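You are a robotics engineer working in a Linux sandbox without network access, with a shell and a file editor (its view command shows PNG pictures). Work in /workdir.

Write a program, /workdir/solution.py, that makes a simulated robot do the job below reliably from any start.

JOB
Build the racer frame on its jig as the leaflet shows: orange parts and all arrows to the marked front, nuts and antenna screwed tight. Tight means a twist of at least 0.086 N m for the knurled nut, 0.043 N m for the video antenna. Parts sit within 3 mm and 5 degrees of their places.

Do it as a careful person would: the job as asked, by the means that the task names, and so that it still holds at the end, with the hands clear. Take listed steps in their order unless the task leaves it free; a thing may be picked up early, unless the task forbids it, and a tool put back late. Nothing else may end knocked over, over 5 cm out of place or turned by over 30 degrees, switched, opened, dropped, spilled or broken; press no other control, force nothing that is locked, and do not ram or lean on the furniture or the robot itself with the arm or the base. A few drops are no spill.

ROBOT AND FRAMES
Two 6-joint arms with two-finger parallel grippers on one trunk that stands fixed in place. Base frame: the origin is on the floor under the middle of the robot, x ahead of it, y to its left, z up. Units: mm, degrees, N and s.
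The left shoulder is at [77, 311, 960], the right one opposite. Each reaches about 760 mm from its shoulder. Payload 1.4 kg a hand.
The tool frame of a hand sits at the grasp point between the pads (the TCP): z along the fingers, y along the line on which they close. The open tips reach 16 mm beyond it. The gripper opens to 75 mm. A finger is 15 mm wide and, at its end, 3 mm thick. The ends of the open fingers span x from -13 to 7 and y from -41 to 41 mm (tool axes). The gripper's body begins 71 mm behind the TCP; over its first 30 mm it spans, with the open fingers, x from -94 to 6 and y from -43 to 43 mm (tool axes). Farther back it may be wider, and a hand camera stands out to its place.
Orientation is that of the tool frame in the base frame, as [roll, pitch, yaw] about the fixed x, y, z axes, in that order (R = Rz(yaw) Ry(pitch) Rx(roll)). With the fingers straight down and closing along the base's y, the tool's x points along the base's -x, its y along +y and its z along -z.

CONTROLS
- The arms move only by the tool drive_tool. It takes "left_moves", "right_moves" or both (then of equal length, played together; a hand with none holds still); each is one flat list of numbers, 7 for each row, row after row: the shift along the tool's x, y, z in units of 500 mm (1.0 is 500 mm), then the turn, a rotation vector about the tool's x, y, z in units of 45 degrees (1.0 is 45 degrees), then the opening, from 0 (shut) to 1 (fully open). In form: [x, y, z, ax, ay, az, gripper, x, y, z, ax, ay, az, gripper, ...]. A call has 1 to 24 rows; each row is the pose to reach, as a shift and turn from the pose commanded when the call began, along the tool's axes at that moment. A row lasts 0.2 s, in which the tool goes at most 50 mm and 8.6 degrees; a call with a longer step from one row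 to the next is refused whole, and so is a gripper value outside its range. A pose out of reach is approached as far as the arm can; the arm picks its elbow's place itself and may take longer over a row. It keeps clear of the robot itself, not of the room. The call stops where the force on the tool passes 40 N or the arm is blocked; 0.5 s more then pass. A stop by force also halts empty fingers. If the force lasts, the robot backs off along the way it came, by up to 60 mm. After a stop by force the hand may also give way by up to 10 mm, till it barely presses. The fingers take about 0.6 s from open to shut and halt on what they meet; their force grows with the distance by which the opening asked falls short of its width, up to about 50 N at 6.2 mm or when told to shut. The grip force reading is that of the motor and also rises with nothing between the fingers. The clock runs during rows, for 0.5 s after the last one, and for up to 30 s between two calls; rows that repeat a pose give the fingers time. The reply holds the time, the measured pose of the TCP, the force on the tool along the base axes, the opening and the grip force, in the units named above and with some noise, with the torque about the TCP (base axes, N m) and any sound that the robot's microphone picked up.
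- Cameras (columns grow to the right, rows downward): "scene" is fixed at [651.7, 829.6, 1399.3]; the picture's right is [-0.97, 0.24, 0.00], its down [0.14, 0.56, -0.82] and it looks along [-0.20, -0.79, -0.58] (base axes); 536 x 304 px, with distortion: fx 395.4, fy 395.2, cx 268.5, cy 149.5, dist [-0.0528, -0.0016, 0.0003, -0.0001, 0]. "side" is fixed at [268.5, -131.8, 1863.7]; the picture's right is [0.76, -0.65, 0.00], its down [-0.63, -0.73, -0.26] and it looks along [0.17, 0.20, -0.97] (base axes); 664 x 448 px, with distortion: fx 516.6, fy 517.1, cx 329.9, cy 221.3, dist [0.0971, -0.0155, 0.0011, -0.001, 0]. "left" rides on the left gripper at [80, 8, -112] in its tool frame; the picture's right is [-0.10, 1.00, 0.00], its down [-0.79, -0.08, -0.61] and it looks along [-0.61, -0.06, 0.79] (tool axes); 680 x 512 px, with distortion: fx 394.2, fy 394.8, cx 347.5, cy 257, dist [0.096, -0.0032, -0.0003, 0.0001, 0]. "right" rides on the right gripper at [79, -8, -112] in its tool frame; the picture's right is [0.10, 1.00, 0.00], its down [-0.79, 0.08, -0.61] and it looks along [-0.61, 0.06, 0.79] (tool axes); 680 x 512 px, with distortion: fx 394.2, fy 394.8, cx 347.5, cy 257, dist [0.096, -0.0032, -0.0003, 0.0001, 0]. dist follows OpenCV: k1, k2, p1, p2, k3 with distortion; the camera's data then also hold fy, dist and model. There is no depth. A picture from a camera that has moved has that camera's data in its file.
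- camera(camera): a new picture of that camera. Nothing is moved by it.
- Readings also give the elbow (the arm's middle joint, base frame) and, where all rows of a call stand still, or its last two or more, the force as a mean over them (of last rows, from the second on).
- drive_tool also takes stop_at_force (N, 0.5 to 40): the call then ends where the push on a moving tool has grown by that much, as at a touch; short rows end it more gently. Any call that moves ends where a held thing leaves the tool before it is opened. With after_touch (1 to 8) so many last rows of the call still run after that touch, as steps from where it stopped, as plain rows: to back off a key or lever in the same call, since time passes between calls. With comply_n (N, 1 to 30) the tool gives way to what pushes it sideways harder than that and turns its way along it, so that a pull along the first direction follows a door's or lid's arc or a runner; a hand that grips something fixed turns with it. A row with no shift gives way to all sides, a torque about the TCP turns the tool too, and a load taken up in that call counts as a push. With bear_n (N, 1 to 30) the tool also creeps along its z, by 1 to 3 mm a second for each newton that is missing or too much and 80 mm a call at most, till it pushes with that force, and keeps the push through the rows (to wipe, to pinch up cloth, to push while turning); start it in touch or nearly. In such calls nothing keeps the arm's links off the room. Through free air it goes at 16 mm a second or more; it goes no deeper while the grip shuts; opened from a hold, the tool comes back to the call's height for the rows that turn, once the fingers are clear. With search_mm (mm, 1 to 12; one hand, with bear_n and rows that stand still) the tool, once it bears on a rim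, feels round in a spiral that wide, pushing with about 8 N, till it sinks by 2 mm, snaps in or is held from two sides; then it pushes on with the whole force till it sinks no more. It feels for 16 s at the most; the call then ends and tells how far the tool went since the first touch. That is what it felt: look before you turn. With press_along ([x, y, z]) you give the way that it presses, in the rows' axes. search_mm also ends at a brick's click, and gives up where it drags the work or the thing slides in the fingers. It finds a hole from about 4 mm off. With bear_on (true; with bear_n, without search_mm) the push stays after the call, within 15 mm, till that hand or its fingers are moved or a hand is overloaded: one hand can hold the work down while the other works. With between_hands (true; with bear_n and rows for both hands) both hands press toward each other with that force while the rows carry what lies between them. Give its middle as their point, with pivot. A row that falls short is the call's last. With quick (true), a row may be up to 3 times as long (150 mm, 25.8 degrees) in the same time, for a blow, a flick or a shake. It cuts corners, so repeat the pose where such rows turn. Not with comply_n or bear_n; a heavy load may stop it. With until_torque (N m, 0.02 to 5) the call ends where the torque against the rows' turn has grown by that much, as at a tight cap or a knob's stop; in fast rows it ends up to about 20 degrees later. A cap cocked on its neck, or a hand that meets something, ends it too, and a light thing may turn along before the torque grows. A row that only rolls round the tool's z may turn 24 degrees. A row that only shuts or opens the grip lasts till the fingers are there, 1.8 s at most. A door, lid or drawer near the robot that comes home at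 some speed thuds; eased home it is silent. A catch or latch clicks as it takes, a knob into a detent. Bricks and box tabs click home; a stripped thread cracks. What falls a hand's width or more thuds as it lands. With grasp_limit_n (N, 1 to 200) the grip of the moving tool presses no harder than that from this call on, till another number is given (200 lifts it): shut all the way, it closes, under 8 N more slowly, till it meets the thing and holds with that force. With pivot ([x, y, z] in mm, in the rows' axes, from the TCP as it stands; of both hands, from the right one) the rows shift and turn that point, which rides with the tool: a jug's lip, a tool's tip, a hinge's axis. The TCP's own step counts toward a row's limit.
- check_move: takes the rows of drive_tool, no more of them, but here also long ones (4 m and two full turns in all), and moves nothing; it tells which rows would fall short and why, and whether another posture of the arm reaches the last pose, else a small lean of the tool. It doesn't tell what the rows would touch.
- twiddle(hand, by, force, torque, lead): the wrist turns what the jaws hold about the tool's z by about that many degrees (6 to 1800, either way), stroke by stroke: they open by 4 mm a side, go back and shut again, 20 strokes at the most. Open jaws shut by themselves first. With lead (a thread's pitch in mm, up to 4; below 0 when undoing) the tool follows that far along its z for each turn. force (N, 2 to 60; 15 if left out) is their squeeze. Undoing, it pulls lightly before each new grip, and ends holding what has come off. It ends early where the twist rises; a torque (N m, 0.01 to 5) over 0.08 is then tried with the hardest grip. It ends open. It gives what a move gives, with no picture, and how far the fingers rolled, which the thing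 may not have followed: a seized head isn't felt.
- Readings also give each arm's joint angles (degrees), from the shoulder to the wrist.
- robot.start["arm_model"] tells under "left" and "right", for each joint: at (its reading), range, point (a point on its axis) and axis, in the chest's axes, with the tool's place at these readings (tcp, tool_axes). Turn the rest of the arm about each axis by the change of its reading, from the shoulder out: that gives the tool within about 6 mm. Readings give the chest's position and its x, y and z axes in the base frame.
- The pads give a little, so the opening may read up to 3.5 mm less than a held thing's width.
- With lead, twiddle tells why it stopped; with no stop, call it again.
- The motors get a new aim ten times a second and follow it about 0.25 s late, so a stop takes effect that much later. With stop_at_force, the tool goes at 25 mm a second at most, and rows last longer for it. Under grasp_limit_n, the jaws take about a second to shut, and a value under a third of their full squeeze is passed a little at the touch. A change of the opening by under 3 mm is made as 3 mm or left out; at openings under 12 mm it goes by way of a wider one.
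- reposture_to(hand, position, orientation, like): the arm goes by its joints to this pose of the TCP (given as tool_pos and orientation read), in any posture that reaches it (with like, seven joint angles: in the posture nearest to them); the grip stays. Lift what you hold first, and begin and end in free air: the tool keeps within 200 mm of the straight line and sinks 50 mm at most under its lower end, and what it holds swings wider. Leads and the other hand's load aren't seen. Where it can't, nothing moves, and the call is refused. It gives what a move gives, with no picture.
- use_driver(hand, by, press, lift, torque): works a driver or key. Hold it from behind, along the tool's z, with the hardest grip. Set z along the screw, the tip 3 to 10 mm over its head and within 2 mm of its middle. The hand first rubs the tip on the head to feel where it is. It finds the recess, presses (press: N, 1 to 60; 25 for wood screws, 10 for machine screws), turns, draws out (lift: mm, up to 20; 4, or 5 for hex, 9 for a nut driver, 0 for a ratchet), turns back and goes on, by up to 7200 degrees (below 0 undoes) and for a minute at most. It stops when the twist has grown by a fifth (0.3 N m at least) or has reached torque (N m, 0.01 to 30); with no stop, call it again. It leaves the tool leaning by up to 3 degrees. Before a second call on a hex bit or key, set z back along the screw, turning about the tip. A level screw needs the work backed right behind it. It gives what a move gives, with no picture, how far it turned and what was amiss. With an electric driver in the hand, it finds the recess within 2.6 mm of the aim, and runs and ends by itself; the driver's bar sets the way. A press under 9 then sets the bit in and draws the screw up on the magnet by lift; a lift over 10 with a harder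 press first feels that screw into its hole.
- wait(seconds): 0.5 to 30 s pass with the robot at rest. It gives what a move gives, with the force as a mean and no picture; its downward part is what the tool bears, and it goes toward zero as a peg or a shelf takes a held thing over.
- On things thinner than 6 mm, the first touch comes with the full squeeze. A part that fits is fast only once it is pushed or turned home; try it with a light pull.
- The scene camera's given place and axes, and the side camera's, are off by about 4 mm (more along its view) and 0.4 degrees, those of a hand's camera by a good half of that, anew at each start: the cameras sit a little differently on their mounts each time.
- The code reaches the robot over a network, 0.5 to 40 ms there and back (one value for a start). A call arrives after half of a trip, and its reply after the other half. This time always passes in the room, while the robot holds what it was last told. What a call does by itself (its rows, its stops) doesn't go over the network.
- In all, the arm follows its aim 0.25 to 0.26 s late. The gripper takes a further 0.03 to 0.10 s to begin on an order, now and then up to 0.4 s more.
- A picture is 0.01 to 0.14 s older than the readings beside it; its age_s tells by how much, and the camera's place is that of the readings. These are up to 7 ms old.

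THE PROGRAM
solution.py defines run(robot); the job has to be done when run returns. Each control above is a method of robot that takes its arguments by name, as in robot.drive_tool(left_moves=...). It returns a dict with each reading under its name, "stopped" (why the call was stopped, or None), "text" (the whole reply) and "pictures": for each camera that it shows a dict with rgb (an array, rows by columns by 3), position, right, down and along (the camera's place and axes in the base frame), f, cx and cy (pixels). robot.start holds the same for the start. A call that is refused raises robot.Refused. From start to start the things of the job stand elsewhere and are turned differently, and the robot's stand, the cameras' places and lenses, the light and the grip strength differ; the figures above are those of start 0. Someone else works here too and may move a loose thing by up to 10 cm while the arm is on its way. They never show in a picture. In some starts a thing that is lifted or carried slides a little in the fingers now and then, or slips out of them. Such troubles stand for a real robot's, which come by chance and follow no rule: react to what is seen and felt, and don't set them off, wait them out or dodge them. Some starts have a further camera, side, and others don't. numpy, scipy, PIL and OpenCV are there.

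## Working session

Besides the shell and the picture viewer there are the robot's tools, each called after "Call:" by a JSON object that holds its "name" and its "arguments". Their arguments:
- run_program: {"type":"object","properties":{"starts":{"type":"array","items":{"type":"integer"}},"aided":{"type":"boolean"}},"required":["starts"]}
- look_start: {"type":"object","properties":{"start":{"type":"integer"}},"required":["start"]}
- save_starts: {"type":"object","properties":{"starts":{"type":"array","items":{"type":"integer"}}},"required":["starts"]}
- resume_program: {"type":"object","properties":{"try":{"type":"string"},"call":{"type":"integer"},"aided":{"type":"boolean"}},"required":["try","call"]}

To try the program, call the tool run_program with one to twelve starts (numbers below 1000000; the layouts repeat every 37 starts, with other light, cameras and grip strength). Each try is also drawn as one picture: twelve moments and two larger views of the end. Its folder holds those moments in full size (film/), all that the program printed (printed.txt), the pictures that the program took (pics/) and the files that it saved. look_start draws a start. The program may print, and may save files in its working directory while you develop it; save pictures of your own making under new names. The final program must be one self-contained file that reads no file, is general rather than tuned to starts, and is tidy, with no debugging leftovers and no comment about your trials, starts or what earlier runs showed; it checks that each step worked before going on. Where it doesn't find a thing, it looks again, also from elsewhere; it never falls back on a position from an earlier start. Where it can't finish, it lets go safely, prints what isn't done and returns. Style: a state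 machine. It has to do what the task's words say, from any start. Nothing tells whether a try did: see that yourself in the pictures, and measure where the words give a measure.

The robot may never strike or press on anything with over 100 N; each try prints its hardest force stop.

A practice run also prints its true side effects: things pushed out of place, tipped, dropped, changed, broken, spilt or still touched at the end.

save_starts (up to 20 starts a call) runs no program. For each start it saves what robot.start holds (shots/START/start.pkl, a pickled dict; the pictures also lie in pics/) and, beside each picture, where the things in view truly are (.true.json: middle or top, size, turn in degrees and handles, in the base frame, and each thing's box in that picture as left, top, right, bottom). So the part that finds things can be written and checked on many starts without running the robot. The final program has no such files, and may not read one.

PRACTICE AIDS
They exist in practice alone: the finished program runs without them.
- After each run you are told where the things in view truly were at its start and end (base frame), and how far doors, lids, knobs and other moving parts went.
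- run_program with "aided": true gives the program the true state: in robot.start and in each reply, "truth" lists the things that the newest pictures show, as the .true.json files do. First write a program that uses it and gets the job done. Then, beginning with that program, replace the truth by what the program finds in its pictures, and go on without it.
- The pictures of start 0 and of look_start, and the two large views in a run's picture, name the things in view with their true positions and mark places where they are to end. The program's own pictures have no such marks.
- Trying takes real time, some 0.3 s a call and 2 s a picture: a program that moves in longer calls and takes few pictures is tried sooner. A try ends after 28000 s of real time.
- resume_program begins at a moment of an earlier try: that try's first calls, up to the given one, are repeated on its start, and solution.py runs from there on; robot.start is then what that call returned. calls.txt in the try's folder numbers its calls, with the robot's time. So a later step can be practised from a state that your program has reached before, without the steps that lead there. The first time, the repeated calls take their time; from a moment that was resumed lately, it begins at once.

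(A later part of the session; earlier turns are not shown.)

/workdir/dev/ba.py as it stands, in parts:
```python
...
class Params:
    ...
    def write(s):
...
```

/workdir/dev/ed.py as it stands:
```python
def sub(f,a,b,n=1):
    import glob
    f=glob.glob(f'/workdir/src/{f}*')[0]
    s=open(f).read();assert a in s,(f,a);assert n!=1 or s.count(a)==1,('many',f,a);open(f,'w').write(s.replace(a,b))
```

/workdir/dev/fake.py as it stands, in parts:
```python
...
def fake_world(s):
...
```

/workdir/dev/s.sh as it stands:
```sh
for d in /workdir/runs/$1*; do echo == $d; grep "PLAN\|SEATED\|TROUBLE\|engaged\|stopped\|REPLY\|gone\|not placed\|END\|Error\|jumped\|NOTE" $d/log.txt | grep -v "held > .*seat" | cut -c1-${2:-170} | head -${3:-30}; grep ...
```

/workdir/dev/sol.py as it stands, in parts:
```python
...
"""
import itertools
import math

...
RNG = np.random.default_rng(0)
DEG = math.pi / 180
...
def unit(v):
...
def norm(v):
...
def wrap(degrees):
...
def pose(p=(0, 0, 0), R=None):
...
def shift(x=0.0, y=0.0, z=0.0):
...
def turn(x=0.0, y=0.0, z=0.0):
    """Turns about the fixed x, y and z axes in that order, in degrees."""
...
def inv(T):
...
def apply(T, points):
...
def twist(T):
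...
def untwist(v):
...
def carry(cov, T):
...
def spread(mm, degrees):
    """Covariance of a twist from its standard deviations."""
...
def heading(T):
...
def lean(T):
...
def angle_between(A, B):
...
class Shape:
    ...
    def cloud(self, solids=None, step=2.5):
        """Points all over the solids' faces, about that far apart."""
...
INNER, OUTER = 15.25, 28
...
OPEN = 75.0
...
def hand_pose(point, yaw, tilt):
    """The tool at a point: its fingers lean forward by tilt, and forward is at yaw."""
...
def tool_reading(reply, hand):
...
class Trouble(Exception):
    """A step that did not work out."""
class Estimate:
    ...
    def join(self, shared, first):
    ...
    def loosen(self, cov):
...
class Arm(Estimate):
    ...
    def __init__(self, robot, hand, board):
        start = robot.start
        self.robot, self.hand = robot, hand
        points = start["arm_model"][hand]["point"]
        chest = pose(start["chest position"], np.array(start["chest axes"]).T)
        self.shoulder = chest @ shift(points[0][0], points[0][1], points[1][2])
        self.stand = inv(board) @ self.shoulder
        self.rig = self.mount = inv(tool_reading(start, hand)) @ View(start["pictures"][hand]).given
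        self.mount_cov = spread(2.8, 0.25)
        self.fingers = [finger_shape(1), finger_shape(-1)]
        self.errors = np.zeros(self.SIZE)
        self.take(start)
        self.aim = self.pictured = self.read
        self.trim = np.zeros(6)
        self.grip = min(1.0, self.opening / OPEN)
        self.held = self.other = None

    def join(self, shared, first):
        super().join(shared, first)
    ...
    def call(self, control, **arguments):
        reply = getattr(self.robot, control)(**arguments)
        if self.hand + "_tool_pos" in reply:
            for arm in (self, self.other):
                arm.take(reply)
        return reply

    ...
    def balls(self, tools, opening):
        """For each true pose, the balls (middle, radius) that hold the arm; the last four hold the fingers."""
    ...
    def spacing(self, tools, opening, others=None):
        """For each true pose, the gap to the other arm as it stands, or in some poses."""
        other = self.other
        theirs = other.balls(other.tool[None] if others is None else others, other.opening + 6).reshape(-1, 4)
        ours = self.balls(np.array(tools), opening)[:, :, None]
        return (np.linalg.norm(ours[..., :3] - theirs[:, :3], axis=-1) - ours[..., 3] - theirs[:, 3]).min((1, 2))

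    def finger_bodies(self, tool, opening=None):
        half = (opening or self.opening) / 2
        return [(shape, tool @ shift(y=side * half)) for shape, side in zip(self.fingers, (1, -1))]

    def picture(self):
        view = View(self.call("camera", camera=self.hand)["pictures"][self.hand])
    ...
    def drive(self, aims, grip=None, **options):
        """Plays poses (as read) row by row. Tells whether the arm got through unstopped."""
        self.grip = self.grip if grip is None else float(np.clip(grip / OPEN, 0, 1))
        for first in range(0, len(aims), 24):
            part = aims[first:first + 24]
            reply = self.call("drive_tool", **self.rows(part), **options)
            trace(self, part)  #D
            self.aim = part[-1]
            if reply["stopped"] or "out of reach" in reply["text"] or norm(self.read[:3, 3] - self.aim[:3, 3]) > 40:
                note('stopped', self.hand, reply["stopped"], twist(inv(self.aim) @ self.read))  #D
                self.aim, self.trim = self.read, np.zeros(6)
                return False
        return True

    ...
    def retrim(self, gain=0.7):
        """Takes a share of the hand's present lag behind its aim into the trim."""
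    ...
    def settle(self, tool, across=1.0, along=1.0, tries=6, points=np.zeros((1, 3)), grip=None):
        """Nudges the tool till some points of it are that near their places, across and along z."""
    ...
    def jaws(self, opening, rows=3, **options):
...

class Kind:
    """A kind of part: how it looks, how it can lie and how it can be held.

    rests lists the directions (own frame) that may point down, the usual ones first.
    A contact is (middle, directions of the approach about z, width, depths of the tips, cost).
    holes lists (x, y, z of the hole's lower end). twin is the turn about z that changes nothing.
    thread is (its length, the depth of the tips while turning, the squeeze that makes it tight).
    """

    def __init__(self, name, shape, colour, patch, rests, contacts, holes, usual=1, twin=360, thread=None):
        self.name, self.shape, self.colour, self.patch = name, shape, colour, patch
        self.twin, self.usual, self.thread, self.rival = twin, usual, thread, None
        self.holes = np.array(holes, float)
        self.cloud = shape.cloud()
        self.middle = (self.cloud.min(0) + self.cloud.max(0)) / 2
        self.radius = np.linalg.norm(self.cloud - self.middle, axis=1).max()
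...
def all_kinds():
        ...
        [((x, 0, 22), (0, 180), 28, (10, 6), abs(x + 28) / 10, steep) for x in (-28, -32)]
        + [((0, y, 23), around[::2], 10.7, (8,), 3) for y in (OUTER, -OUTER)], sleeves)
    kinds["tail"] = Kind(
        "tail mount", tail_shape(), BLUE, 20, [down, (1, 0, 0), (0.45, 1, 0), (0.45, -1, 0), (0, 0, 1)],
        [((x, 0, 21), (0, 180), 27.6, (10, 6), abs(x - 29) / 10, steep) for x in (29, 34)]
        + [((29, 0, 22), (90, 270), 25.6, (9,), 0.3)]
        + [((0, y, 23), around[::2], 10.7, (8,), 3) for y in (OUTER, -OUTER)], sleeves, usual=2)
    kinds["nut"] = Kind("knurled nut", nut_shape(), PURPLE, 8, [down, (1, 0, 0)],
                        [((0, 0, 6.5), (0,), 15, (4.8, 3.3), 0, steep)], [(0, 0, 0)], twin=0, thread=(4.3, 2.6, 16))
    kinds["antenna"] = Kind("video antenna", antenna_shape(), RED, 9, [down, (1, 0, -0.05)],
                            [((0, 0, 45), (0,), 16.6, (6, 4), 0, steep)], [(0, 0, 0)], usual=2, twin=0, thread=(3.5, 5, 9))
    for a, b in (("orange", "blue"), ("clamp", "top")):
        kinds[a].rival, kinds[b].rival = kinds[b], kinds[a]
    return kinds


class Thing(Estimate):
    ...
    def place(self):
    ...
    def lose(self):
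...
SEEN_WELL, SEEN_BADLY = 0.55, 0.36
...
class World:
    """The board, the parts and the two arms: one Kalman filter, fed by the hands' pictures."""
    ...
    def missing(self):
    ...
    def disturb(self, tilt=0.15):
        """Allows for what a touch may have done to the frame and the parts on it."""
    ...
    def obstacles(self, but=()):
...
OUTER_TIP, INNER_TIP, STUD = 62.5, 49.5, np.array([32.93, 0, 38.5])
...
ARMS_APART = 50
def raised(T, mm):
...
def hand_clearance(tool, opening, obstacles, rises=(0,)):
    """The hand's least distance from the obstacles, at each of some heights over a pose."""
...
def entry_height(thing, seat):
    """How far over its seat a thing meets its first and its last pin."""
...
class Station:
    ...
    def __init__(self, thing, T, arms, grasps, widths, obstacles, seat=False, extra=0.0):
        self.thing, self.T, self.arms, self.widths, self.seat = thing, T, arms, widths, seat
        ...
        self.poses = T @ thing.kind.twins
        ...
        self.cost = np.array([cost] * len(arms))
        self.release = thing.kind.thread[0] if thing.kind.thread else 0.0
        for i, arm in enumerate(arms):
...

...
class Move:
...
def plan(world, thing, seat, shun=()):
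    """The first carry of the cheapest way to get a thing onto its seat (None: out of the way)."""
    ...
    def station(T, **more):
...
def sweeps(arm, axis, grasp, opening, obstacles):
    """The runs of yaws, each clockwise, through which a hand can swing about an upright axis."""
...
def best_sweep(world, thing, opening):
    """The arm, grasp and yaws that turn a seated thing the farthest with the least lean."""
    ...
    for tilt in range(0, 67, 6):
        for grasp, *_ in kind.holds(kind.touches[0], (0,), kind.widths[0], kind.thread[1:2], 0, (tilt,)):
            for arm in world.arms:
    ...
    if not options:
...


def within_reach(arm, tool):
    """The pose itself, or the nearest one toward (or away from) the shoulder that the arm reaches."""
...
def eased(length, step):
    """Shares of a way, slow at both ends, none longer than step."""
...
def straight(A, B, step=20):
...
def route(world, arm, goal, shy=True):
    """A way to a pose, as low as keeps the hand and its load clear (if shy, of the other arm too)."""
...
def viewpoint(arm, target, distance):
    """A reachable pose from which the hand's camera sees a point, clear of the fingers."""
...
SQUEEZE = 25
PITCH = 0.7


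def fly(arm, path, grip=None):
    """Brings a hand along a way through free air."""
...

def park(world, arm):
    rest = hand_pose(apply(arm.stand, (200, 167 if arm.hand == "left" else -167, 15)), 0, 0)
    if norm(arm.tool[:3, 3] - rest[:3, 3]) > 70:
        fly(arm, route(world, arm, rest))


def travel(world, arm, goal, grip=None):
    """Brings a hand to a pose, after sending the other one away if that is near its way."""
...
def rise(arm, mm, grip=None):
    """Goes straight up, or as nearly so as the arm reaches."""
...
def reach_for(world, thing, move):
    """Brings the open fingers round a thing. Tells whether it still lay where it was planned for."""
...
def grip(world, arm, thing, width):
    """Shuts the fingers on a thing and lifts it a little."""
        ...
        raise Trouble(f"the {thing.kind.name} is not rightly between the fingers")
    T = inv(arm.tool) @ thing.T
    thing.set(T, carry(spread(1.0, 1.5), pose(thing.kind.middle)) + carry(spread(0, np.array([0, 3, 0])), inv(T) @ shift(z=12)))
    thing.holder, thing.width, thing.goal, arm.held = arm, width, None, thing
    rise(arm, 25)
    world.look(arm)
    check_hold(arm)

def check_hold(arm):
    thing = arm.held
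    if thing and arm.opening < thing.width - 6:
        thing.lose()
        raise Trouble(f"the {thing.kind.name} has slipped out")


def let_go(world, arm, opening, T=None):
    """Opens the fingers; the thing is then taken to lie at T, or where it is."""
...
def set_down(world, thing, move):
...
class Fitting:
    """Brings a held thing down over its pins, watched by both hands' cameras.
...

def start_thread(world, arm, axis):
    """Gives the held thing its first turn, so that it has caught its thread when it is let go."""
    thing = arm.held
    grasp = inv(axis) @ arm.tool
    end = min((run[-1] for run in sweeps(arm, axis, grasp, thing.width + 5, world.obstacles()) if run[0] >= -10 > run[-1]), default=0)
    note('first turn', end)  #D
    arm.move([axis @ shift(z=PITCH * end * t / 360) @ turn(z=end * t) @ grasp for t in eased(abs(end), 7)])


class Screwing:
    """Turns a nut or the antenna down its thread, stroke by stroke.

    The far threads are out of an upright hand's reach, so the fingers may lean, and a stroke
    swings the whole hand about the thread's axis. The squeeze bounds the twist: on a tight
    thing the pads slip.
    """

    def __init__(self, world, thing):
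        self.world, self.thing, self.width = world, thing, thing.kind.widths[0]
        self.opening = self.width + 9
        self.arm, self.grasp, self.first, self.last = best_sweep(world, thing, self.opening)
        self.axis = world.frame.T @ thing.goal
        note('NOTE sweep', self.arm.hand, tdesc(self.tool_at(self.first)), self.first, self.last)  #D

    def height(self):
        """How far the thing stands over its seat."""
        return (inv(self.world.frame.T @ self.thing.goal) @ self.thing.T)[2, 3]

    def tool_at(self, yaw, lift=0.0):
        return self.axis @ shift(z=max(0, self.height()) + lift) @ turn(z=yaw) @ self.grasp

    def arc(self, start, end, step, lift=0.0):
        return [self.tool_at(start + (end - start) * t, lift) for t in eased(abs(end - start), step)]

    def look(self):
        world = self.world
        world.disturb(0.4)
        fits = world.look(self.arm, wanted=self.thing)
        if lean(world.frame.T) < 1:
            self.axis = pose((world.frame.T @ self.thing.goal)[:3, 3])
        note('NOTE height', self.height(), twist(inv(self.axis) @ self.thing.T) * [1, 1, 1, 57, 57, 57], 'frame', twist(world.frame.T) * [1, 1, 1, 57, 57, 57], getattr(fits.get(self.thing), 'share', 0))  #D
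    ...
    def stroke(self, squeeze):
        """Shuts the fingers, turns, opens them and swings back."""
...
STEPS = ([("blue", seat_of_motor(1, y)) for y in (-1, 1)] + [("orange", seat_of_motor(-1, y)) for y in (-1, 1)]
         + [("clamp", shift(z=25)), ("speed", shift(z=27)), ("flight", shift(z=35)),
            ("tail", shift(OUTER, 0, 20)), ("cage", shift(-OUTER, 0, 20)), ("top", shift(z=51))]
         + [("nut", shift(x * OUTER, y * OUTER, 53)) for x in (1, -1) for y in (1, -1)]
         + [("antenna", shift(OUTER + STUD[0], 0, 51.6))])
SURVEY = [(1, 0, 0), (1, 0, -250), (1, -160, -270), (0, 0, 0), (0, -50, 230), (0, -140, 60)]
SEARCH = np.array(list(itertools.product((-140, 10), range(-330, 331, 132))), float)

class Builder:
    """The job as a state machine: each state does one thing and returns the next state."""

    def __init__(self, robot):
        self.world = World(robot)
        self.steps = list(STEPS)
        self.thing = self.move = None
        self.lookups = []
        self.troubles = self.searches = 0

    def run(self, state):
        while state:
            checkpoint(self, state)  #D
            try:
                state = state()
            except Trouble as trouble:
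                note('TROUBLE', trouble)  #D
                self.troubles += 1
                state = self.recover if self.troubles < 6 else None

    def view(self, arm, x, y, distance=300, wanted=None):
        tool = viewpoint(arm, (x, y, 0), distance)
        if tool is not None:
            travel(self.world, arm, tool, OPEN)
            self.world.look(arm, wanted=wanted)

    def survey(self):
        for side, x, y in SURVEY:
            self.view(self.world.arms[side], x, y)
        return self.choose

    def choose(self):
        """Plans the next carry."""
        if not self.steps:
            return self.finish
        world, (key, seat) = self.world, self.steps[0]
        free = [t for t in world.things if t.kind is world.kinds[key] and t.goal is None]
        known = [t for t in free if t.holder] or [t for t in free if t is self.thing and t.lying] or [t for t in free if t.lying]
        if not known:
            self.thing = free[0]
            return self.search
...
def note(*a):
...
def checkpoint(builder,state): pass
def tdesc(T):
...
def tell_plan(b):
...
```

```bash
cd /workdir; sh dev/s.sh 023 200 130 | grep -v "NOTE height" | sed 's/, /,/g;s/\.0//g'
```

```text
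== /workdir/runs/023_start21
[437 0] PLAN knurled nut cost 1.8 left G[-1.7  0.  18.8] y-93t17 open 28 > y-30t18 seat rel 4.3
[452 518] NOTE carry ora  y-135 t0 ora  y135 t0 blu  y-45 t0 blu  y46 t0 top  y-90 t0
[469 536] NOTE in ora  y-135 t0 ora  y135 t0 blu  y-45 t0 blu  y46 t0 top  y-90 t0 knu [466,-2,803] y100 t0
[472 543] NOTE let go ora  y-135 t0 ora  y135 t0 blu  y-45 t0 blu  y46 t0 top  y-90 t0 knu [466,-3,803] y26 t0
[473 545] NOTE sweep left y45t48 45 -120
[494 588] NOTE 330 ora  y-135 t0 ora  y135 t0 blu  y-45 t0 blu  y46 t0 top  y-90 t0 knu [466,-3,802] y53 t0
[499 604] NOTE 660 ora  y-135 t0 ora  y135 t0 blu  y-45 t0 blu  y46 t0 top  y-90 t0 knu [466,-3,802] y98 t0
[504 620] NOTE 990 ora  y-135 t0 ora  y135 t0 blu  y-45 t0 blu  y46 t0 top  y-90 t0 knu [466,-3,801] y145 t0
[509 636] NOTE 1320 ora  y-135 t0 ora  y135 t0 blu  y-45 t0 blu  y46 t0 top  y-90 t0 knu [466,-3,800] y-167 t0
[514 652] NOTE 1650 ora  y-135 t0 ora  y135 t0 blu  y-45 t0 blu  y46 t0 top  y-90 t0 knu [466,-3,800] y-124 t0
[519 669] NOTE 1980 ora  y-136 t0 ora  y135 t0 blu  y-45 t0 blu  y46 t0 top  y-90 t0 knu [466,-3,799] y-81 t0
[524 684] NOTE 2310 ora  y-136 t0 ora  y136 t0 blu  y-46 t0 blu  y45 t0 top  y-90 t0 knu [466,-3,799] y116 t0
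[529 700] NOTE 2640 ora  y-136 t0 ora  y135 t0 blu  y-46 t0 blu  y45 t0 top  y-90 t0 knu [466,-3,799] y99 t0
[532 709] NOTE sq4 ora  y-136 t0 ora  y135 t0 blu  y-46 t0 blu  y45 t0 top  y-90 t0 knu [466,-3,799] y95 t0
[535 717] NOTE sq6 ora  y-136 t0 ora  y135 t0 blu  y-46 t0 blu  y46 t0 top  y-90 t0 knu [466,-3,799] y93 t0
[538 725] NOTE sq9 ora  y-136 t0 ora  y135 t0 blu  y-46 t0 blu  y45 t0 top  y-90 t0 knu [466,-3,799] y93 t0
[541 734] NOTE sq12 ora  y-136 t0 ora  y135 t0 blu  y-46 t0 blu  y45 t0 top  y-90 t0 knu [466,-3,799] y92 t0
[544 742] NOTE sq16 ora  y-136 t0 ora  y136 t0 blu  y-46 t0 blu  y45 t0 top  y-90 t0 knu [466,-3,799] y79 t0
[547 750] NOTE sq22 ora  y-136 t0 ora  y136 t0 blu  y-46 t0 blu  y45 t0 top  y-90 t0 knu [466,-3,799] y74 t0
[550 758] NOTE sq30 ora  y-136 t0 ora  y135 t0 blu  y-46 t0 blu  y45 t0 top  y-90 t0 knu [466,-3,799] y58 t0
[553 766] NOTE sq45 ora  y-136 t0 ora  y135 t0 blu  y-46 t0 blu  y45 t0 top  y-90 t0 knu [466,-3,799] y37 t0
[554 768] PLAN video antenna cost 16.8 right G[-10.3   0.   38.5] y-27t45 open 23.6 > y-60t45 @-134,-227
[561 786]   jumped video antenna 0.55 0.66 [-0.12  0.24  0.38  0.31  3.75 14.32]
[570 796] NOTE carry ora  y-136 t0 ora  y135 t0 blu  y-46 t0 blu  y45 t0 top  y-90 t0
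[570 796] PLAN video antenna cost 12.8 right G[-9.8 -1.1 49.7] held > y-59t46 @-134,-227
[581 812] NOTE carry ora  y-136 t0 ora  y135 t0 blu  y-46 t0 blu  y45 t0 top  y-90 t0
[581 812] PLAN video antenna cost 5.9 right G[-7.6  0.  54.2] y-60t-39 open 29.6 > y60t48 seat rel 3.5
[590 825] NOTE carry ora  y-136 t0 ora  y135 t0 blu  y-46 t0 blu  y45 t0 top  y-90 t0
[610 850] NOTE in ora  y135 t0 blu  y-46 t0 blu  y45 t0 top  y-90 t0 vid [498,25,824] y-136 t1
[611 856]   REPLY drive_tool right hand out of reach,approached as far as the arm can: row 22 (row 22: the arm would meet the other arm; short by 0 mm and 4 degrees)
[611 856] stopped right None [-0.91 -0.37 -0.17 -06 -0.   -06]
[613 857] NOTE let go ora  y135 t0 blu  y-46 t0 blu  y45 t0 top  y-91 t0 vid [499,25,823] y120 t0
[614 858]   REPLY drive_tool right hand out of reach,approached as far as the arm can: row 1 (row 1: the arm would meet the other arm; short by 5 mm and 0 degrees)
[614 858] stopped right None [15.12  1.39 15.81 -0.   -0.    0.  ]
[614 858] NOTE sweep left y45t30 45 -110
[615 860]   REPLY drive_tool right hand out of reach,approached as far as the arm can: row 1 (row 1: the arm would meet the other arm; short by 5 mm and 0 degrees)
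[615 860] stopped right None [ 20.87 363.51  32.38  -0.12  -0.51   0.33]
    raise Trouble("the hand was stopped on its way")
<run_path>.Trouble: the hand was stopped on its way
[615 860] END
```

```bash
cd /workdir; grep "stroke\|NOTE height" runs/023*/log.txt | cut -c1-190 | sed 's/np.float64//g; s/\(\.[0-9][0-9]\)[0-9]*/\1/g; s/  */ /g'; sed -n '/^\[491/,/^\[497/p' runs/023*/log.txt | grep " off" | cut -c1-170
```

```text
[476 553] NOTE height 3.88 [ 0.39 0.29 3.88 0.11 -0.17 44.67] frame [-0.11 0.01 0.04 -0.09 0.03 0.04] 0.95
[479 562] NOTE height 4.45 [ 0.68 0.69 4.45 0.09 0.07 44.5 ] frame [-0.5 0.01 -0.08 0.37 0.11 -0.12] 0.94
[485 573] stroke 6 open 13.60 6.10 T [0. 0.01 0.02] F [ 0.4 0. -2.3] ((1.42), (-3.35))
[490 583] stroke 6 open 14.40 7.00 T [0.04 0.03 0.02] F [-3.1 0.5 -1.4] ((0.84), (-1.74))
[494 588] NOTE height 3.40 [ 0.58 0.55 3.4 -0.14 0.45 43.13] frame [-0.95 0.34 -0.2 0.22 0.07 -0.23] 0.90
[495 593] stroke 6 open 13.60 6.10 T [-0.01 0.02 0.01] F [-2.1 0.1 -0.3] ((0.47), (0.07))
[497 601] stroke 6 open 14.40 6.90 T [ 0. -0.01 0.01] F [-2.7 1. -0.8] ((0.42), (-0.72))
[499 604] NOTE height 2.64 [ 0.48 0.52 2.65 -0.35 0.93 40.43] frame [-0.91 0.19 -0.23 0.14 0.08 -0.22] 0.91
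[500 609] stroke 6 open 13.60 6.20 T [0.01 0.01 0.04] F [ 2.8 -0.6 0.9] ((0.48), (-0.76))
[502 617] stroke 6 open 14.40 5.40 T [-0.04 0. -0.01] F [-3. 0.9 -0.1] ((0.49), (-1.57))
[504 620] NOTE height 1.95 [ 0.46 0.46 1.95 -0.62 1.28 39.09] frame [-1.01 0.18 -0.13 0.04 0.06 -0.25] 0.88
[505 625] stroke 6 open 13.60 3.40 T [0. 0. 0.] F [-0.7 0.9 -0.8] ((0.45), (-1.64))
[507 633] stroke 6 open 14.40 4.70 T [-0.01 0.03 0.01] F [-1.9 1.2 0.1] ((0.38), (-0.69))
[509 636] NOTE height 1.39 [ 0.47 0.38 1.39 -0.73 1.62 36.8 ] frame [-0.86 0.05 -0.16 0.04 0.07 -0.13] 0.90
[510 641] stroke 6 open 13.60 7.00 T [-0.01 -0.02 -0.03] F [-2.7 1.2 -0.9] ((0.38), (-1.47))
[512 649] stroke 6 open 14.40 5.40 T [0.03 0.08 0.02] F [ 3.6 -1.4 1.7] ((0.95), (-0.08))
[514 652] NOTE height 0.69 [ 0.42 0.35 0.68 -0.86 2.01 36.85] frame [-1.13 -0.2 0.07 -0.17 0.03 -0.32] 0.89
[515 658] stroke 6 open 13.60 3.80 T [0.01 0.03 0. ] F [ 2.1 -0.6 0.5] ((1.61), (-1.60))
[517 665] stroke 6 open 14.40 7.50 T [-0.02 -0.03 0.02] F [-4.2 1.8 0.2] ((1.56), (-0.88))
[519 669] NOTE height 0.08 [ 0.42 0.34 0.07 -0.95 2.18 39.49] frame [-0.75 -0.48 0.3 -0.27 0.02 -0.15] 0.85
[520 674] stroke 6 open 13.60 5.50 T [-0.03 0.03 0.03] F [-2.3 1.9 -0.7] ((0.43), (-1.72))
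[522 681] stroke 6 open 14.40 6.00 T [ 0.01 -0.06 0.02] F [-2.5 -0.4 -0.4] ((1.26), (-1.50))
[524 684] NOTE height -0.23 [ 0.35 0.37 -0.23 -0.87 2.47 41. ] frame [-1.49 -0.12 0.05 -0.24 0.11 -0.23] 0.83
[525 690] stroke 6 open 14.40 5.20 T [-0.03 -0.04 0.04] F [-1.9 0.8 0.7] ((0.75), (-2.11))
[527 697] stroke 6 open 14.40 7.50 T [ 0. -0.05 -0.01] F [-3.2 1.9 -0.3] ((1.04), (-2.90))
[529 700] NOTE height -0.34 [ 0.38 0.33 -0.34 -0.81 2.78 38.39] frame [-1.5 -0.24 0.13 -0.18 0.1 -0.32] 0.86
[530 706] stroke 4 open 14.40 5.40 T [ 0.02 -0.02 0.03] F [-2. 1.5 -1.2] ((2.31), (-2.76))
[532 709] NOTE height -0.28 [ 0.38 0.35 -0.29 -0.81 2.79 38.49] frame [-1.58 -0.13 -0.05 -0.12 0.08 -0.27] 0.86
[533 714] stroke 6 open 14.40 5.20 T [-0.01 -0.01 0.05] F [-3.3 1.3 -0.2] ((1.33), (-1.33))
[535 717] NOTE height -0.25 [ 0.34 0.34 -0.25 -0.98 3.02 37.95] frame [-1.03 -0.04 -0.04 -0.3 0.09 -0.26] 0.85
[536 722] stroke 9 open 14.00 7.30 T [0.01 0.01 0.04] F [-4. 1. -0.6] ((1.07), (-3.25))
[538 725] NOTE height -0.32 [ 0.35 0.27 -0.32 -1.15 3.16 37.99] frame [-0.95 0.19 -0.08 -0.34 0.14 -0.22] 0.76
[539 730] stroke 12 open 14.00 9.50 T [0.05 0. 0.03] F [-2.1 2. -1. ] ((0.24), (-2.67))
[541 734] NOTE height -0.25 [ 0.38 0.32 -0.25 -1.01 3.03 37.74] frame [-1.05 -0.35 0.06 -0.16 0.02 -0.33] 0.83
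[542 738] stroke 16 open 13.60 14.80 T [ 0. -0.05 -0.01] F [-3.1 2. -1.8] ((0.24), (-2.05))
[544 742] NOTE height -0.25 [ 0.37 0.34 -0.25 -1.06 3.03 38.8 ] frame [-1.21 -0.39 0.08 -0.12 -0.01 -0.37] 0.83
[545 747] stroke 22 open 13.60 18.50 T [ 0.04 -0.01 0. ] F [ 1.7 -0.8 0.3] ((1.30), (-0.13))
[547 750] NOTE height -0.30 [ 0.29 0.31 -0.3 -1.26 3.11 35.72] frame [-0.73 0.27 0.08 -0.18 0.04 -0.22] 0.88
[548 755] stroke 30 open 14.00 30.30 T [0.07 0.06 0.05] F [-2.3 1.5 -1.1] ((1.19), (-2.29))
[550 758] NOTE height -0.29 [ 0.29 0.28 -0.29 -1.3 3.16 37.14] frame [-1.06 -0.11 0.05 -0.2 -0. -0.33] 0.88
[551 763] stroke 45 open 12.80 42.40 T [ 0.02 -0.02 0.07] F [-3.7 1.1 -0.3] ((0.31), (-0.47))
[553 766] NOTE height -0.27 [ 0.29 0.19 -0.28 -1.3 3.31 40.05] frame [-1.39 -0.25 0.1 -0.25 0.03 -0.45] 0.85
[491 586]   off [0.44 0.4  2.6 ] [-0.11 -0.06  0.02] worst 0.60 trim [ 0.47 -0.47  0.67  0.08 -0.27  0.04] F [-1.5  3.3 -0.2]
[492 587]   off [ 0.46 -0.08  2.  ] [-0.04 -0.12  0.02] worst 0.46 trim [ 0.29 -0.64 -0.37  0.12 -0.25  0.03] F [-1.9  3.5 -0.2]
[493 588]   off [0.24 0.26 0.3 ] [0.1  0.03 0.05] worst 0.35 trim [-0.02 -0.57 -1.76  0.14 -0.17  0.02] F [-0.5  0.6 -0.4]
[495 593]   off [ 0.22 -0.42  0.07] [ 0.31 -0.34  0.09] worst 0.47 trim [-0.02 -0.57 -1.76  0.14 -0.17  0.02] F [-2.1  0.1 -0.3]
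[496 596]   off [ 0.09 -0.23  0.65] [-0.1  -0.19  0.02] worst 0.24 trim [-0.02 -0.57 -1.76  0.14 -0.17  0.02] F [ 0.5 -0.6  0.6]
[497 601]   off [-0.39 -0.18 -0.73] [ 0.48 -0.2   0.17] worst 0.43 trim [-0.05 -0.48 -2.02  0.18 -0.1   0.01] F [-2.7  1.  -0.8]
```

```bash
cd /workdir; python3 - <<'E'
import sys;sys.path.insert(0,'dev')
from ed import sub
sub('50','''    thread is (its length, the depth of the tips while turning, the squeeze that makes it tight).
''','')
sub('50','''class Kind:''','''Thread = collections.namedtuple("Thread", "length depth squeeze torque")


class Kind:''')
sub('50','''twin is the turn about z that changes nothing.
''','''twin is the turn about z that changes nothing.
    A thread has its length, the tips' depth while turning, and the squeeze and torque that tighten it.
''')
sub('10','import itertools\n','import collections\nimport itertools\n')
sub('50','thread=(4.3, 2.6, 16)','thread=Thread(4.3, 2.6, 42, 0.12)')
sub('50','usual=2, twin=0, thread=(3.5, 5, 9))','usual=2, twin=0,\n                            thread=Thread(3.5, 5, 26, 0.07))')
sub('70','thing.kind.thread[0] if','thing.kind.thread.length if')
sub('70','kind.thread[1:2]','(kind.thread.depth,)')
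sub('40','''        reply = getattr(self.robot, control)(**arguments)
        if''','''        try:
            reply = getattr(self.robot, control)(**arguments)
        except self.robot.Refused as refusal:
            raise Trouble(f"a move was refused: {refusal}") from refusal
        if''')
sub('40','''        """For each true pose, the gap to the other arm as it stands, or in some poses."""
        other = self.other
        theirs = other.balls(other.tool[None] if others is None else others, other.opening + 6).reshape(-1, 4)
        ours = self.balls(np.array(tools), opening)[:, :, None]
        return (np.linalg.norm(ours[..., :3] - theirs[:, :3], axis=-1) - ours[..., 3] - theirs[:, 3]).min((1, 2))
''','''        """For each true pose, the gap to the other arm as it stands, or in some poses."""
        return self.gaps(tools, opening, others)[0].min((1, 2))

    def gaps(self, tools, opening, others=None):
        """The gaps and the ways from each ball of the other arm to each of this one."""
        other = self.other
        theirs = other.balls(other.tool[None] if others is None else others, other.opening + 6).reshape(-1, 4)
        ours = self.balls(np.array(tools), opening)[:, :, None]
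        ways = ours[..., :3] - theirs[:, :3]
        return np.linalg.norm(ways, axis=-1) - ours[..., 3] - theirs[:, 3], ways
''')
sub('40','''            if reply["stopped"] or "out of reach" in reply["text"] or norm(self.read[:3, 3] - self.aim[:3, 3]) > 40:
''','''            self.stop = reply["stopped"] or ""
            if self.stop or "out of reach" in reply["text"] or norm(self.read[:3, 3] - self.aim[:3, 3]) > 40:
''')
sub('40','''        self.held = self.other = None
''','''        self.held = self.other = None
        self.stop = ""
''')
sub('75','''def park(world, arm):
    rest = hand_pose(apply(arm.stand, (200, 167 if arm.hand == "left" else -167, 15)), 0, 0)
    if norm(arm.tool[:3, 3] - rest[:3, 3]) > 70:
        fly(arm, route(world, arm, rest))
''','''def step_aside(world, arm):
    """Draws a hand in free air straight back from the other arm, if that is near."""
    gaps, ways = arm.gaps([arm.tool], arm.opening)
    if gaps.min() < ARMS_APART:
        away = unit((np.exp(-gaps / 8)[..., None] * unit(ways)).sum((0, 1, 2)))
        goal = within_reach(arm, pose(30 * away) @ arm.tool)
        if goal is not None and min(hand_clearance(T, arm.opening, world.obstacles())[0] for T in (arm.tool, goal)) > 12:
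            arm.move(straight(arm.tool, goal))


def park(world, arm):
    rest = hand_pose(apply(arm.stand, (200, 167 if arm.hand == "left" else -167, 15)), 0, 0)
    if norm(arm.tool[:3, 3] - rest[:3, 3]) > 70:
        step_aside(world, arm)
        fly(arm, route(world, arm, rest))
''')
sub('75','''    T = inv(arm.tool) @ thing.T
''','''    cloud = apply(inv(world.frame.T) @ thing.T, thing.kind.cloud)
    among_pins = cloud[np.abs(cloud[:, :2]).max(1) < OUTER + 4, 2]
    T = inv(arm.tool) @ thing.T
''')
sub('75','''    rise(arm, 25)
''','''    rise(arm, max(25, OUTER_TIP + 8 - among_pins.min(initial=OUTER_TIP)))
''')
s=open('src/75_skills.py').read()
s=s[:s.index('def start_thread')]+'''def start_thread(world, arm, axis):
    """Gives the held thing its first turn, so that it has caught its thread when it is let go."""
    park(world, arm.other)
    grasp = inv(axis) @ arm.tool
    runs = sweeps(arm, axis, grasp, arm.held.width + 5, world.obstacles())
    end = min((run[-1] for run in runs if run[0] >= -10 > run[-1]), default=0)
    note('first turn', end)  #D
    arm.move([axis @ shift(z=PITCH * end * t / 360) @ turn(z=end * t) @ grasp for t in eased(abs(end), 12)], **BRISK)


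class Screwing:
    """Turns a nut or the antenna down its thread, stroke by stroke.

    The far threads are out of an upright hand's reach, so the fingers may lean, and a stroke
    swings the whole hand about the thread's axis. The squeeze bounds the twist: the pads
    slip before a thread is harmed.
    """

    def __init__(self, world, thing):
        self.world, self.thing, self.thread = world, thing, thing.kind.thread
        self.width = thing.kind.widths[0]
        self.opening = self.width + 9
        self.arm, self.grasp, self.first, self.last = best_sweep(world, thing, self.opening)
        self.contact = apply(inv(self.grasp), thing.kind.touches[:1])
        self.axis = pose((world.frame.T @ thing.goal)[:3, 3])
        note('NOTE sweep', self.arm.hand, tdesc(self.tool_at(self.first)), self.first, self.last)  #D

    def height(self):
        """How far the thing stands over its seat."""
        return (inv(self.world.frame.T @ self.thing.goal) @ self.thing.T)[2, 3]

    def tool_at(self, yaw, lift=0.0):
        return self.axis @ shift(z=max(0, self.height()) + lift) @ turn(z=yaw) @ self.grasp

    def arc(self, start, end, step, lift=0.0):
        return [self.tool_at(start + (end - start) * t, lift) for t in eased(abs(end - start), step)]

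    def look(self):
        world = self.world
        world.disturb(0.4)
        fits = world.look(self.arm, wanted=self.thing)
        if lean(world.frame.T) < 1:
            self.axis = pose((world.frame.T @ self.thing.goal)[:3, 3])
        note('  height', self.height(), twist(inv(self.axis) @ self.thing.T) * [1, 1, 1, 57, 57, 57], 'frame', twist(world.frame.T) * [1, 1, 1, 57, 57, 57], getattr(fits.get(self.thing), 'share', 0), true_turn(self.thing, world))  #D

    def approach(self):
        world, arm, kind = self.world, self.arm, self.thing.kind
        lift = kind.cloud[:, 2].max() - kind.touches[0][2] + self.thread.depth + 8
        way = [self.tool_at(yaw, lift) for yaw in np.linspace(self.last, self.first, 9)]
        if arm.spacing(way, self.opening).min() < 2 * ARMS_APART:
            park(world, arm.other)
        travel(world, arm, way[0], self.opening)
        self.look()
        arm.move(self.arc(self.last, self.first, 20, lift), **BRISK)
        self.look()
        arm.retrim()
        arm.settle(self.tool_at(self.first), 1.5, 1.2, 4, self.contact)

    def swing_back(self, start):
        """Opens the fingers and brings them round to where a stroke begins."""
        arm = self.arm
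        if not arm.move(self.arc(start, self.first, 22), self.opening, wait=1, **BRISK):
            raise Trouble("the hand ran into something")
        sideways, height = arm.off(self.tool_at(self.first), self.contact)
        arm.retrim(0.5)
        if sideways > 2.5 or abs(height) > 2.2:
            arm.settle(self.tool_at(self.first), 1.5, 1.5, 3, self.contact)

    def check_grip(self):
        note('  stroke open', self.arm.opening, self.arm.squeeze, 'T', self.arm.torque, 'F', self.arm.force, self.arm.stop)  #D
        if abs(self.arm.opening - self.width + 1) > 4 or "left the tool" in self.arm.stop:
            raise Trouble(f"the fingers lost the {self.thing.kind.name}")

    def spin(self):
        """One stroke with a light squeeze."""
        arm, thing = self.arm, self.thing
        if not arm.move(self.arc(self.first, self.last, 20), self.width - 1.6, wait=1, grasp_limit_n=200, **BRISK):
            raise Trouble(f"the {thing.kind.name} does not turn")
        arm.off(self.tool_at(self.last), self.contact)  #D
        self.check_grip()
        thing.T = thing.T @ shift(z=-np.clip(self.height(), 0, PITCH * (self.first - self.last) / 380))
        thing.loosen(spread(np.array([0, 0, 0.2]), np.array([0, 0, 12])))
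        self.swing_back(self.last)

    def run_down(self):
        """Spins the thing till it stands on its seat or sinks no more."""
        stalls = 0
        while self.height() > 0.15 and stalls < 2:
            before = self.height()
            strokes = math.ceil(np.clip(before / PITCH * 380, 200, 500) / (self.first - self.last))
            for _ in range(strokes):
                self.spin()
            self.look()
            stalls += before - self.height() < 0.2

    def tighten(self):
        """One slow stroke with a hard squeeze. Tells whether the twist rose to the thread's torque."""
        arm, trim = self.arm, self.arm.trim
        end = max(self.last, self.first - 100)
        way = [self.tool_at(yaw) for yaw in np.linspace(self.first, end, 21)[1:]]
        arm.move(way, 0, degrees=8, wait=2, grasp_limit_n=self.thread.squeeze, until_torque=self.thread.torque)
        self.check_grip()
        firm, arm.trim = "torque" in arm.stop, trim
        self.thing.loosen(spread(np.array([0, 0, 0.15]), np.array([0, 0, 12])))
        yaw = self.first + wrap(heading(arm.tool @ inv(self.tool_at(self.first))))
        self.swing_back(yaw)
        self.look()  #D
        note('NOTE tighten', firm, 'after', self.first - yaw, true_turn(self.thing, self.world))  #D
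        return firm

    def run(self):
        self.approach()
        self.run_down()
        stops = 0
        for _ in range(5):
            stops = stops + 1 if self.tighten() else 0
            if stops == 2:
                break
        self.look()
        rise(self.arm, 30)
        note('NOTE screwed', stops, self.height())  #D
        if self.height() > 1.5:
            raise Trouble(f"the {self.thing.kind.name} is not tight on its seat")
'''
s=s.replace('PITCH = 0.7\n','PITCH = 0.7\nBRISK = dict(mm=100, degrees=24.5, quick=True)\n')
open('src/75_skills.py','w').write(s)
s=open('src/80_job.py').read()
s=s[:s.index('class Builder')]+'''class Builder:
    """The job as a state machine: each state does one thing and returns the next state."""

    PATIENCE = 90

    def __init__(self, robot):
        self.world = World(robot)
        self.steps = list(STEPS)
        self.thing = self.move = None
        self.lookups, self.shun = [], []
        self.effort = 0

    def run(self, state):
        while state:
            checkpoint(self, state)  #D
            try:
                self.effort += 1
                state = state()
            except Trouble as trouble:
                note('TROUBLE', trouble)  #D
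                self.effort += 5
                state = self.recover
            if state and self.effort > self.PATIENCE:
                state = self.give_up

    def view(self, arm, x, y, distance=300, wanted=None):
        """Looks at a point of the board. Gives the fits."""
        tool = viewpoint(arm, (x, y, 0), distance)
        if tool is None:
            return {}
        travel(self.world, arm, tool, None if arm.held else OPEN)
        return self.world.look(arm, wanted=wanted)

    def survey(self):
        for side, x, y in SURVEY:
            self.view(self.world.arms[side], x, y)
        return self.choose

    def choose(self):
        """Plans the next carry."""
        if not self.steps:
            return self.finish
        world, (key, seat) = self.world, self.steps[0]
        if self.thing and self.thing.goal is not None:
            return self.check
        free = [t for t in world.things if t.kind is world.kinds[key] and t.goal is None]
        known = [t for t in free if t.holder] or [t for t in free if t is self.thing and t.lying] or [t for t in free if t.lying]
        if not known:
            self.thing = self.thing or free[0]
            return self.search
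        self.lookups = []
        known.sort(key=lambda thing: norm(thing.place[:2, 3] - seat[:2, 3]))
        for self.thing in known:
            self.move = plan(world, self.thing, world.frame.T @ seat, self.shun)
            if self.move:
                break
        else:
            raise Trouble(f"there is no way to bring the {self.thing.kind.name} to its place")
        tell_plan(self)  #D
        if self.thing.lying:
            return self.fetch
        return self.mount if self.move.station.seat else self.put_down

    def search(self):
        """Looks for the thing where it was last, then ever farther from there."""
        if not self.lookups:
            last = np.array([-80, -200]) if self.thing.last is None else self.thing.last[:2]
            spots = SEARCH + RNG.uniform(-25, 25, SEARCH.shape)
            self.lookups = [last] + sorted(spots, key=lambda spot: norm(spot - last))
        x, y = self.lookups.pop(0)
        arm = min(self.world.arms, key=lambda a: abs(a.stand[1, 3] - y) + RNG.uniform(0, 150))
        self.view(arm, x, y, RNG.uniform(230, 290), self.thing)
        return self.choose

    def fetch(self):
        self.shun.append(self.move.tool)
        if reach_for(self.world, self.thing, self.move):
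            grip(self.world, self.move.arm, self.thing, self.thing.kind.widths[self.move.grasp])
        self.shun.pop()
        return self.choose

    def put_down(self):
        set_down(self.world, self.thing, self.move)
        return self.choose

    def mount(self):
        world, thing, arm, release = self.world, self.thing, self.move.arm, self.move.detail
        seat = inv(world.frame.T) @ self.move.place
        Fitting(world, thing, seat).run(release)
        if thing.kind.thread:
            start_thread(world, arm, world.frame.T @ seat)
        let_go(world, arm, thing.width + 5, world.frame.T @ raised(seat, release if thing.kind.thread else 0))
        thing.goal = seat
        rise(arm, entry_height(thing, seat)[0] + 10)
        return self.check

    def check(self):
        """Sees whether the thing sits on its pins; if not, it is fetched anew from where it is."""
        world, thing = self.world, self.thing
        world.disturb(1.0)
        near = [arm for arm in world.arms if norm(arm.tool[:2, 3]) < 330]
        fits = world.look(*near, wanted=thing)
        for arm in world.arms:
            if thing not in fits or fits[thing].share < SEEN_WELL - 0.1:
                fits = self.view(arm, *thing.goal[:2, 3], 220, thing)
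        note('SEATED', thing.kind.name, twist(inv(world.frame.T @ thing.goal) @ thing.T) * [1, 1, 1, 57, 57, 57], 'frame', twist(world.frame.T) * [1, 1, 1, 57, 57, 57], getattr(fits.get(thing), 'share', 0))  #D
        if thing not in fits or fits[thing].share < SEEN_WELL - 0.1:
            thing.lose()
            raise Trouble(f"the {thing.kind.name} is not seen on the frame")
        off = apply(inv(world.frame.T) @ thing.T, thing.kind.holes) - apply(thing.goal, thing.kind.holes)
        allowed = 1.5 + (thing.kind.thread.length if thing.kind.thread else 0)
        if np.linalg.norm(off[:, :2], axis=1).max() > 2.2 or off[:, 2].max() > allowed:
            thing.goal = None
            raise Trouble(f"the {thing.kind.name} does not sit on its pins")
        return self.screw if thing.kind.thread else self.advance

    def screw(self):
        Screwing(self.world, self.thing).run()
        return self.advance

    def advance(self):
        self.steps.pop(0)
        self.thing, self.shun, self.effort = None, [], 0
        return self.choose

    def recover(self):
        """Frees the hands from the work after a mishap."""
        world = self.world
        for arm in world.arms:
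            if slipped(arm):
                arm.held.lose()
            if not arm.held and arm.grip * OPEN < arm.opening + 1 < 25:
                arm.jaws(arm.opening + 9)
            if arm.tool[2, 3] < 130:
                rise(arm, 40)
            step_aside(world, arm)
        world.disturb(1.0)
        world.look(*[arm for arm in world.arms if arm.tool[2, 3] < 200], wanted=self.thing)
        return self.choose

    def give_up(self):
        """Puts down what is held and tells what is left."""
        world = self.world
        for arm in world.arms:
            with contextlib.suppress(Trouble):
                move = plan(world, arm.held, None) if arm.held else None
                if move:
                    set_down(world, arm.held, move)
        print("Not done:", ", ".join(world.kinds[key].name for key, _ in self.steps))
        return self.finish()

    def finish(self):
        for arm in self.world.arms:
            with contextlib.suppress(Trouble):
                park(self.world, arm)


def run(robot):
    builder = Builder(robot)
    builder.run(builder.survey)
'''
open('src/80_job.py','w').write(s)
sub('10','import itertools\n','import contextlib\nimport itertools\n')
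sub('75','''def check_hold(arm):
    thing = arm.held
    if thing and arm.opening < thing.width - 6:
        thing.lose()
        raise Trouble(f"the {thing.kind.name} has slipped out")
''','''def slipped(arm):
    return arm.held is not None and arm.opening < arm.held.width - 6


def check_hold(arm):
    if slipped(arm):
        raise Trouble(f"the {arm.held.kind.name} has slipped out")
''')
E
cat >> dev/note.py <<'E'
def true_turn(thing,world):
    tr=getattr(world.robot,'truth',None) or [];b=[t for t in tr if t['name']=='top plate']
    if not b: return ''
    ts=[t for t in tr if t['name']==thing.kind.name and norm((np.array(t['centre'])-b[0]['centre']-thing.goal[:3,3])[:2])<12]
    return ' '.join(f"TRUE z{t['centre'][2]:.0f} y{t['yaw']:.0f} t{t['tilt']}" for t in ts)+' arms '+' '.join(f"{wrap(4*t['yaw']-180)/4:.0f}" for t in tr if 'motor' in t['name'])
E
grep -n "torque\b" runs/0*/printed.txt | head -3; sed -i "s/^Builder.defaults=.*/Builder.defaults=dict(lookups=[],shun=[],effort=0)/" dev/hook.py; python3 dev/build.py hook; python3 -m pyflakes dev/sol.py 2>&1 | head
```

```text
runs/004_start21/printed.txt:8:left_torque: [0.0, -0.03, 0.0]
runs/004_start21/printed.txt:16:right_torque: [0.03, 0.02, -0.01]
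runs/004_start21/printed.txt:24:dict_keys(['stopped', 'text', 't', 'left_tool_pos', 'left_orientation', 'left_force', 'left_torque', 'left_gripper_width', 'left_gripper_force', 'left_joint angles', 'left_elbow', 'right_tool_pos', 'right_orientation', 'right_force', 'right_torque', 'right_gripper_width', 'right_gripper_force', 'right_joint angles', 'right_elbow', "right joints allow a turn about the tool's z of", 'chest position', 'chest axes', 'truth', 'pictures']) dict_keys([])
python3.13: No module named pyflakes
```

```bash
cd /workdir; cat > dev/dry.py <<'E'
"""dry run of the whole state machine on an ideal robot"""
import sys;sys.path.insert(0,'dev')
from fake import *
import traceback
class Dry:
    class Refused(Exception): pass
    def __init__(s,w,start): s.w=w;s.start=start;s.p={h:tool_reading(start,h) for h in('left','right')};s.o={'left':75.,'right':75.};s.t=0;s.n=0
    def check_move(s,**k): return {'text':'every row is in reach'}
    def drive_tool(s,quick=False,until_torque=None,**k):
        stop=None;s.n+=1
        for h in s.p:
            if h+'_moves' not in k: continue
            r=np.array(k[h+'_moves']).reshape(-1,7);assert 1<=len(r)<=24,len(r);s.t+=.2*len(r)+.5
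            Ts=[s.p[h]]+[s.p[h]@untwist(np.r_[x[:3]*500,x[3:6]*45*DEG]) for x in r]
            for A,B in zip(Ts,Ts[1:]): assert norm(A[:3,3]-B[:3,3])<=50*(1+2*quick) and angle_between(A,B)<=8.6*(1+2*quick),('step',norm(A[:3,3]-B[:3,3]),angle_between(A,B))
            s.p[h]=Ts[-1];o=r[-1,6]*75
            if until_torque: s.p[h]=Ts[6];stop='torque'
            b=s.b;arm=[a for a in s.w.arms if a.hand==h][0]
            if o<1: o=(arm.held.width if arm.held else b.thing.kind.widths[b.move.grasp])-1
            s.o[h]=o
        out={'stopped':stop,'text':''}
        for h,T in s.p.items():
            from scipy.spatial.transform import Rotation as Ro
            out.update({h+'_tool_pos':T[:3,3],h+'_orientation':Ro.from_matrix(T[:3,:3]).as_euler('xyz',degrees=True),h+'_gripper_width':s.o[h],h+'_force':np.zeros(3),h+'_torque':np.zeros(3),h+'_gripper_force':0})
        return out
class Fit: share=1.0
def look(w,*arms,wanted=None):
    w.robot.t+=.8*len(arms);return {t:Fit for t in [w.frame]+w.things if t.T is not None}
sol.World.look=look
LOG=[]
def nt(*a):
    s=' '.join(f'{x:.1f}' if isinstance(x,float) else str(x) for x in a)
    if s.startswith(('TROUBLE','NOTE sweep','PLAN')) or 'route' in s and a[5]<-3: LOG.append(s)
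sol.note=nt
def dry(s,verbose=False):
    w=fake_world(s);r=Dry(w,w.robot.start);w.robot=r
    for a in w.arms: a.robot=r
    b=Builder.__new__(Builder);_W=sol.World;sol.World=lambda r:w;b.__init__(r);sol.World=_W;r.b=b
    keys={k for k,_ in STEPS};miss=[t.kind for t in w.missing()]
    for k in miss: b.steps.remove([x for x in b.steps if w.kinds[x[0]] is k][-1])
    LOG.clear();t0=time.process_time()
    try: b.run(b.survey)
    except Exception: traceback.print_exc()
    picks=sum('PLAN' in l and 'held' not in l for l in LOG)
    print('start',s,'missing',[k.name for k in miss],'left',len(b.steps),'sim',round(r.t),'cpu',round(time.process_time()-t0),'calls',r.n,'picks',picks,flush=True)
    for l in LOG:
        if verbose or not l.startswith(('PLAN','NOTE')): print('    ',l[:150])
if __name__=='__main__':
    for s in sys.argv[1:]: dry(int(s.rstrip('v')),s.endswith('v'))
E
python3 dev/dry.py 0v 2>&1 | tail -70
```

```text
/workdir/dev/sol.py:1809: RuntimeWarning: invalid value encountered in sqrt
  source.cost[i] += 0.15 * (3 - np.einsum("knij,ij->kn", source.tools[..., :3, :3], now[:3, :3])) ** 0.5 * 4 - 0.8
Not done: blue motor arm, orange motor arm, orange motor arm, arm clamp, speed controller, flight controller, tail mount, camera cage, top plate, knurled nut, knurled nut, knurled nut, knurled nut, video antenna
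start 0 missing [] left 14 sim 167 cpu 27 calls 56 picks 3
     PLAN blue motor arm cost 15.4 left G[-4.7 -4.7 24.4] y-45t42 open 39.0 > y30t42 @-67,129
     PLAN blue motor arm cost 12.9 left G[-4.7 -4.7 24.4] held > y30t42 @-67,129
     TROUBLE there is no way to bring the blue motor arm to its place
     TROUBLE there is no way to bring the blue motor arm to its place
     PLAN blue motor arm cost 6.9 right G[-3.8 -6.5 23.7] y45t48 open 39.0 > y15t48 seat rel 0.0
     PLAN blue motor arm cost 3.8 right G[-3.8 -6.5 23.7] held > y15t48 seat rel 0.0
     PLAN blue motor arm cost 10.5 left G[-36.8   0.   17.7] y-90t6 open 25.4 > y30t6 @-82,162
     PLAN blue motor arm cost 9.6 left G[-36.8   0.   17.7] held > y30t6 @-82,162
     TROUBLE there is no way to bring the blue motor arm to its place
     TROUBLE there is no way to bring the blue motor arm to its place
     TROUBLE there is no way to bring the blue motor arm to its place
     TROUBLE there is no way to bring the blue motor arm to its place
     TROUBLE there is no way to bring the blue motor arm to its place
     TROUBLE there is no way to bring the blue motor arm to its place
     TROUBLE there is no way to bring the blue motor arm to its place
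     TROUBLE there is no way to bring the blue motor arm to its place
     TROUBLE there is no way to bring the blue motor arm to its place
     TROUBLE there is no way to bring the blue motor arm to its place
     TROUBLE there is no way to bring the blue motor arm to its place
     TROUBLE there is no way to bring the blue motor arm to its place
     TROUBLE there is no way to bring the blue motor arm to its place
```

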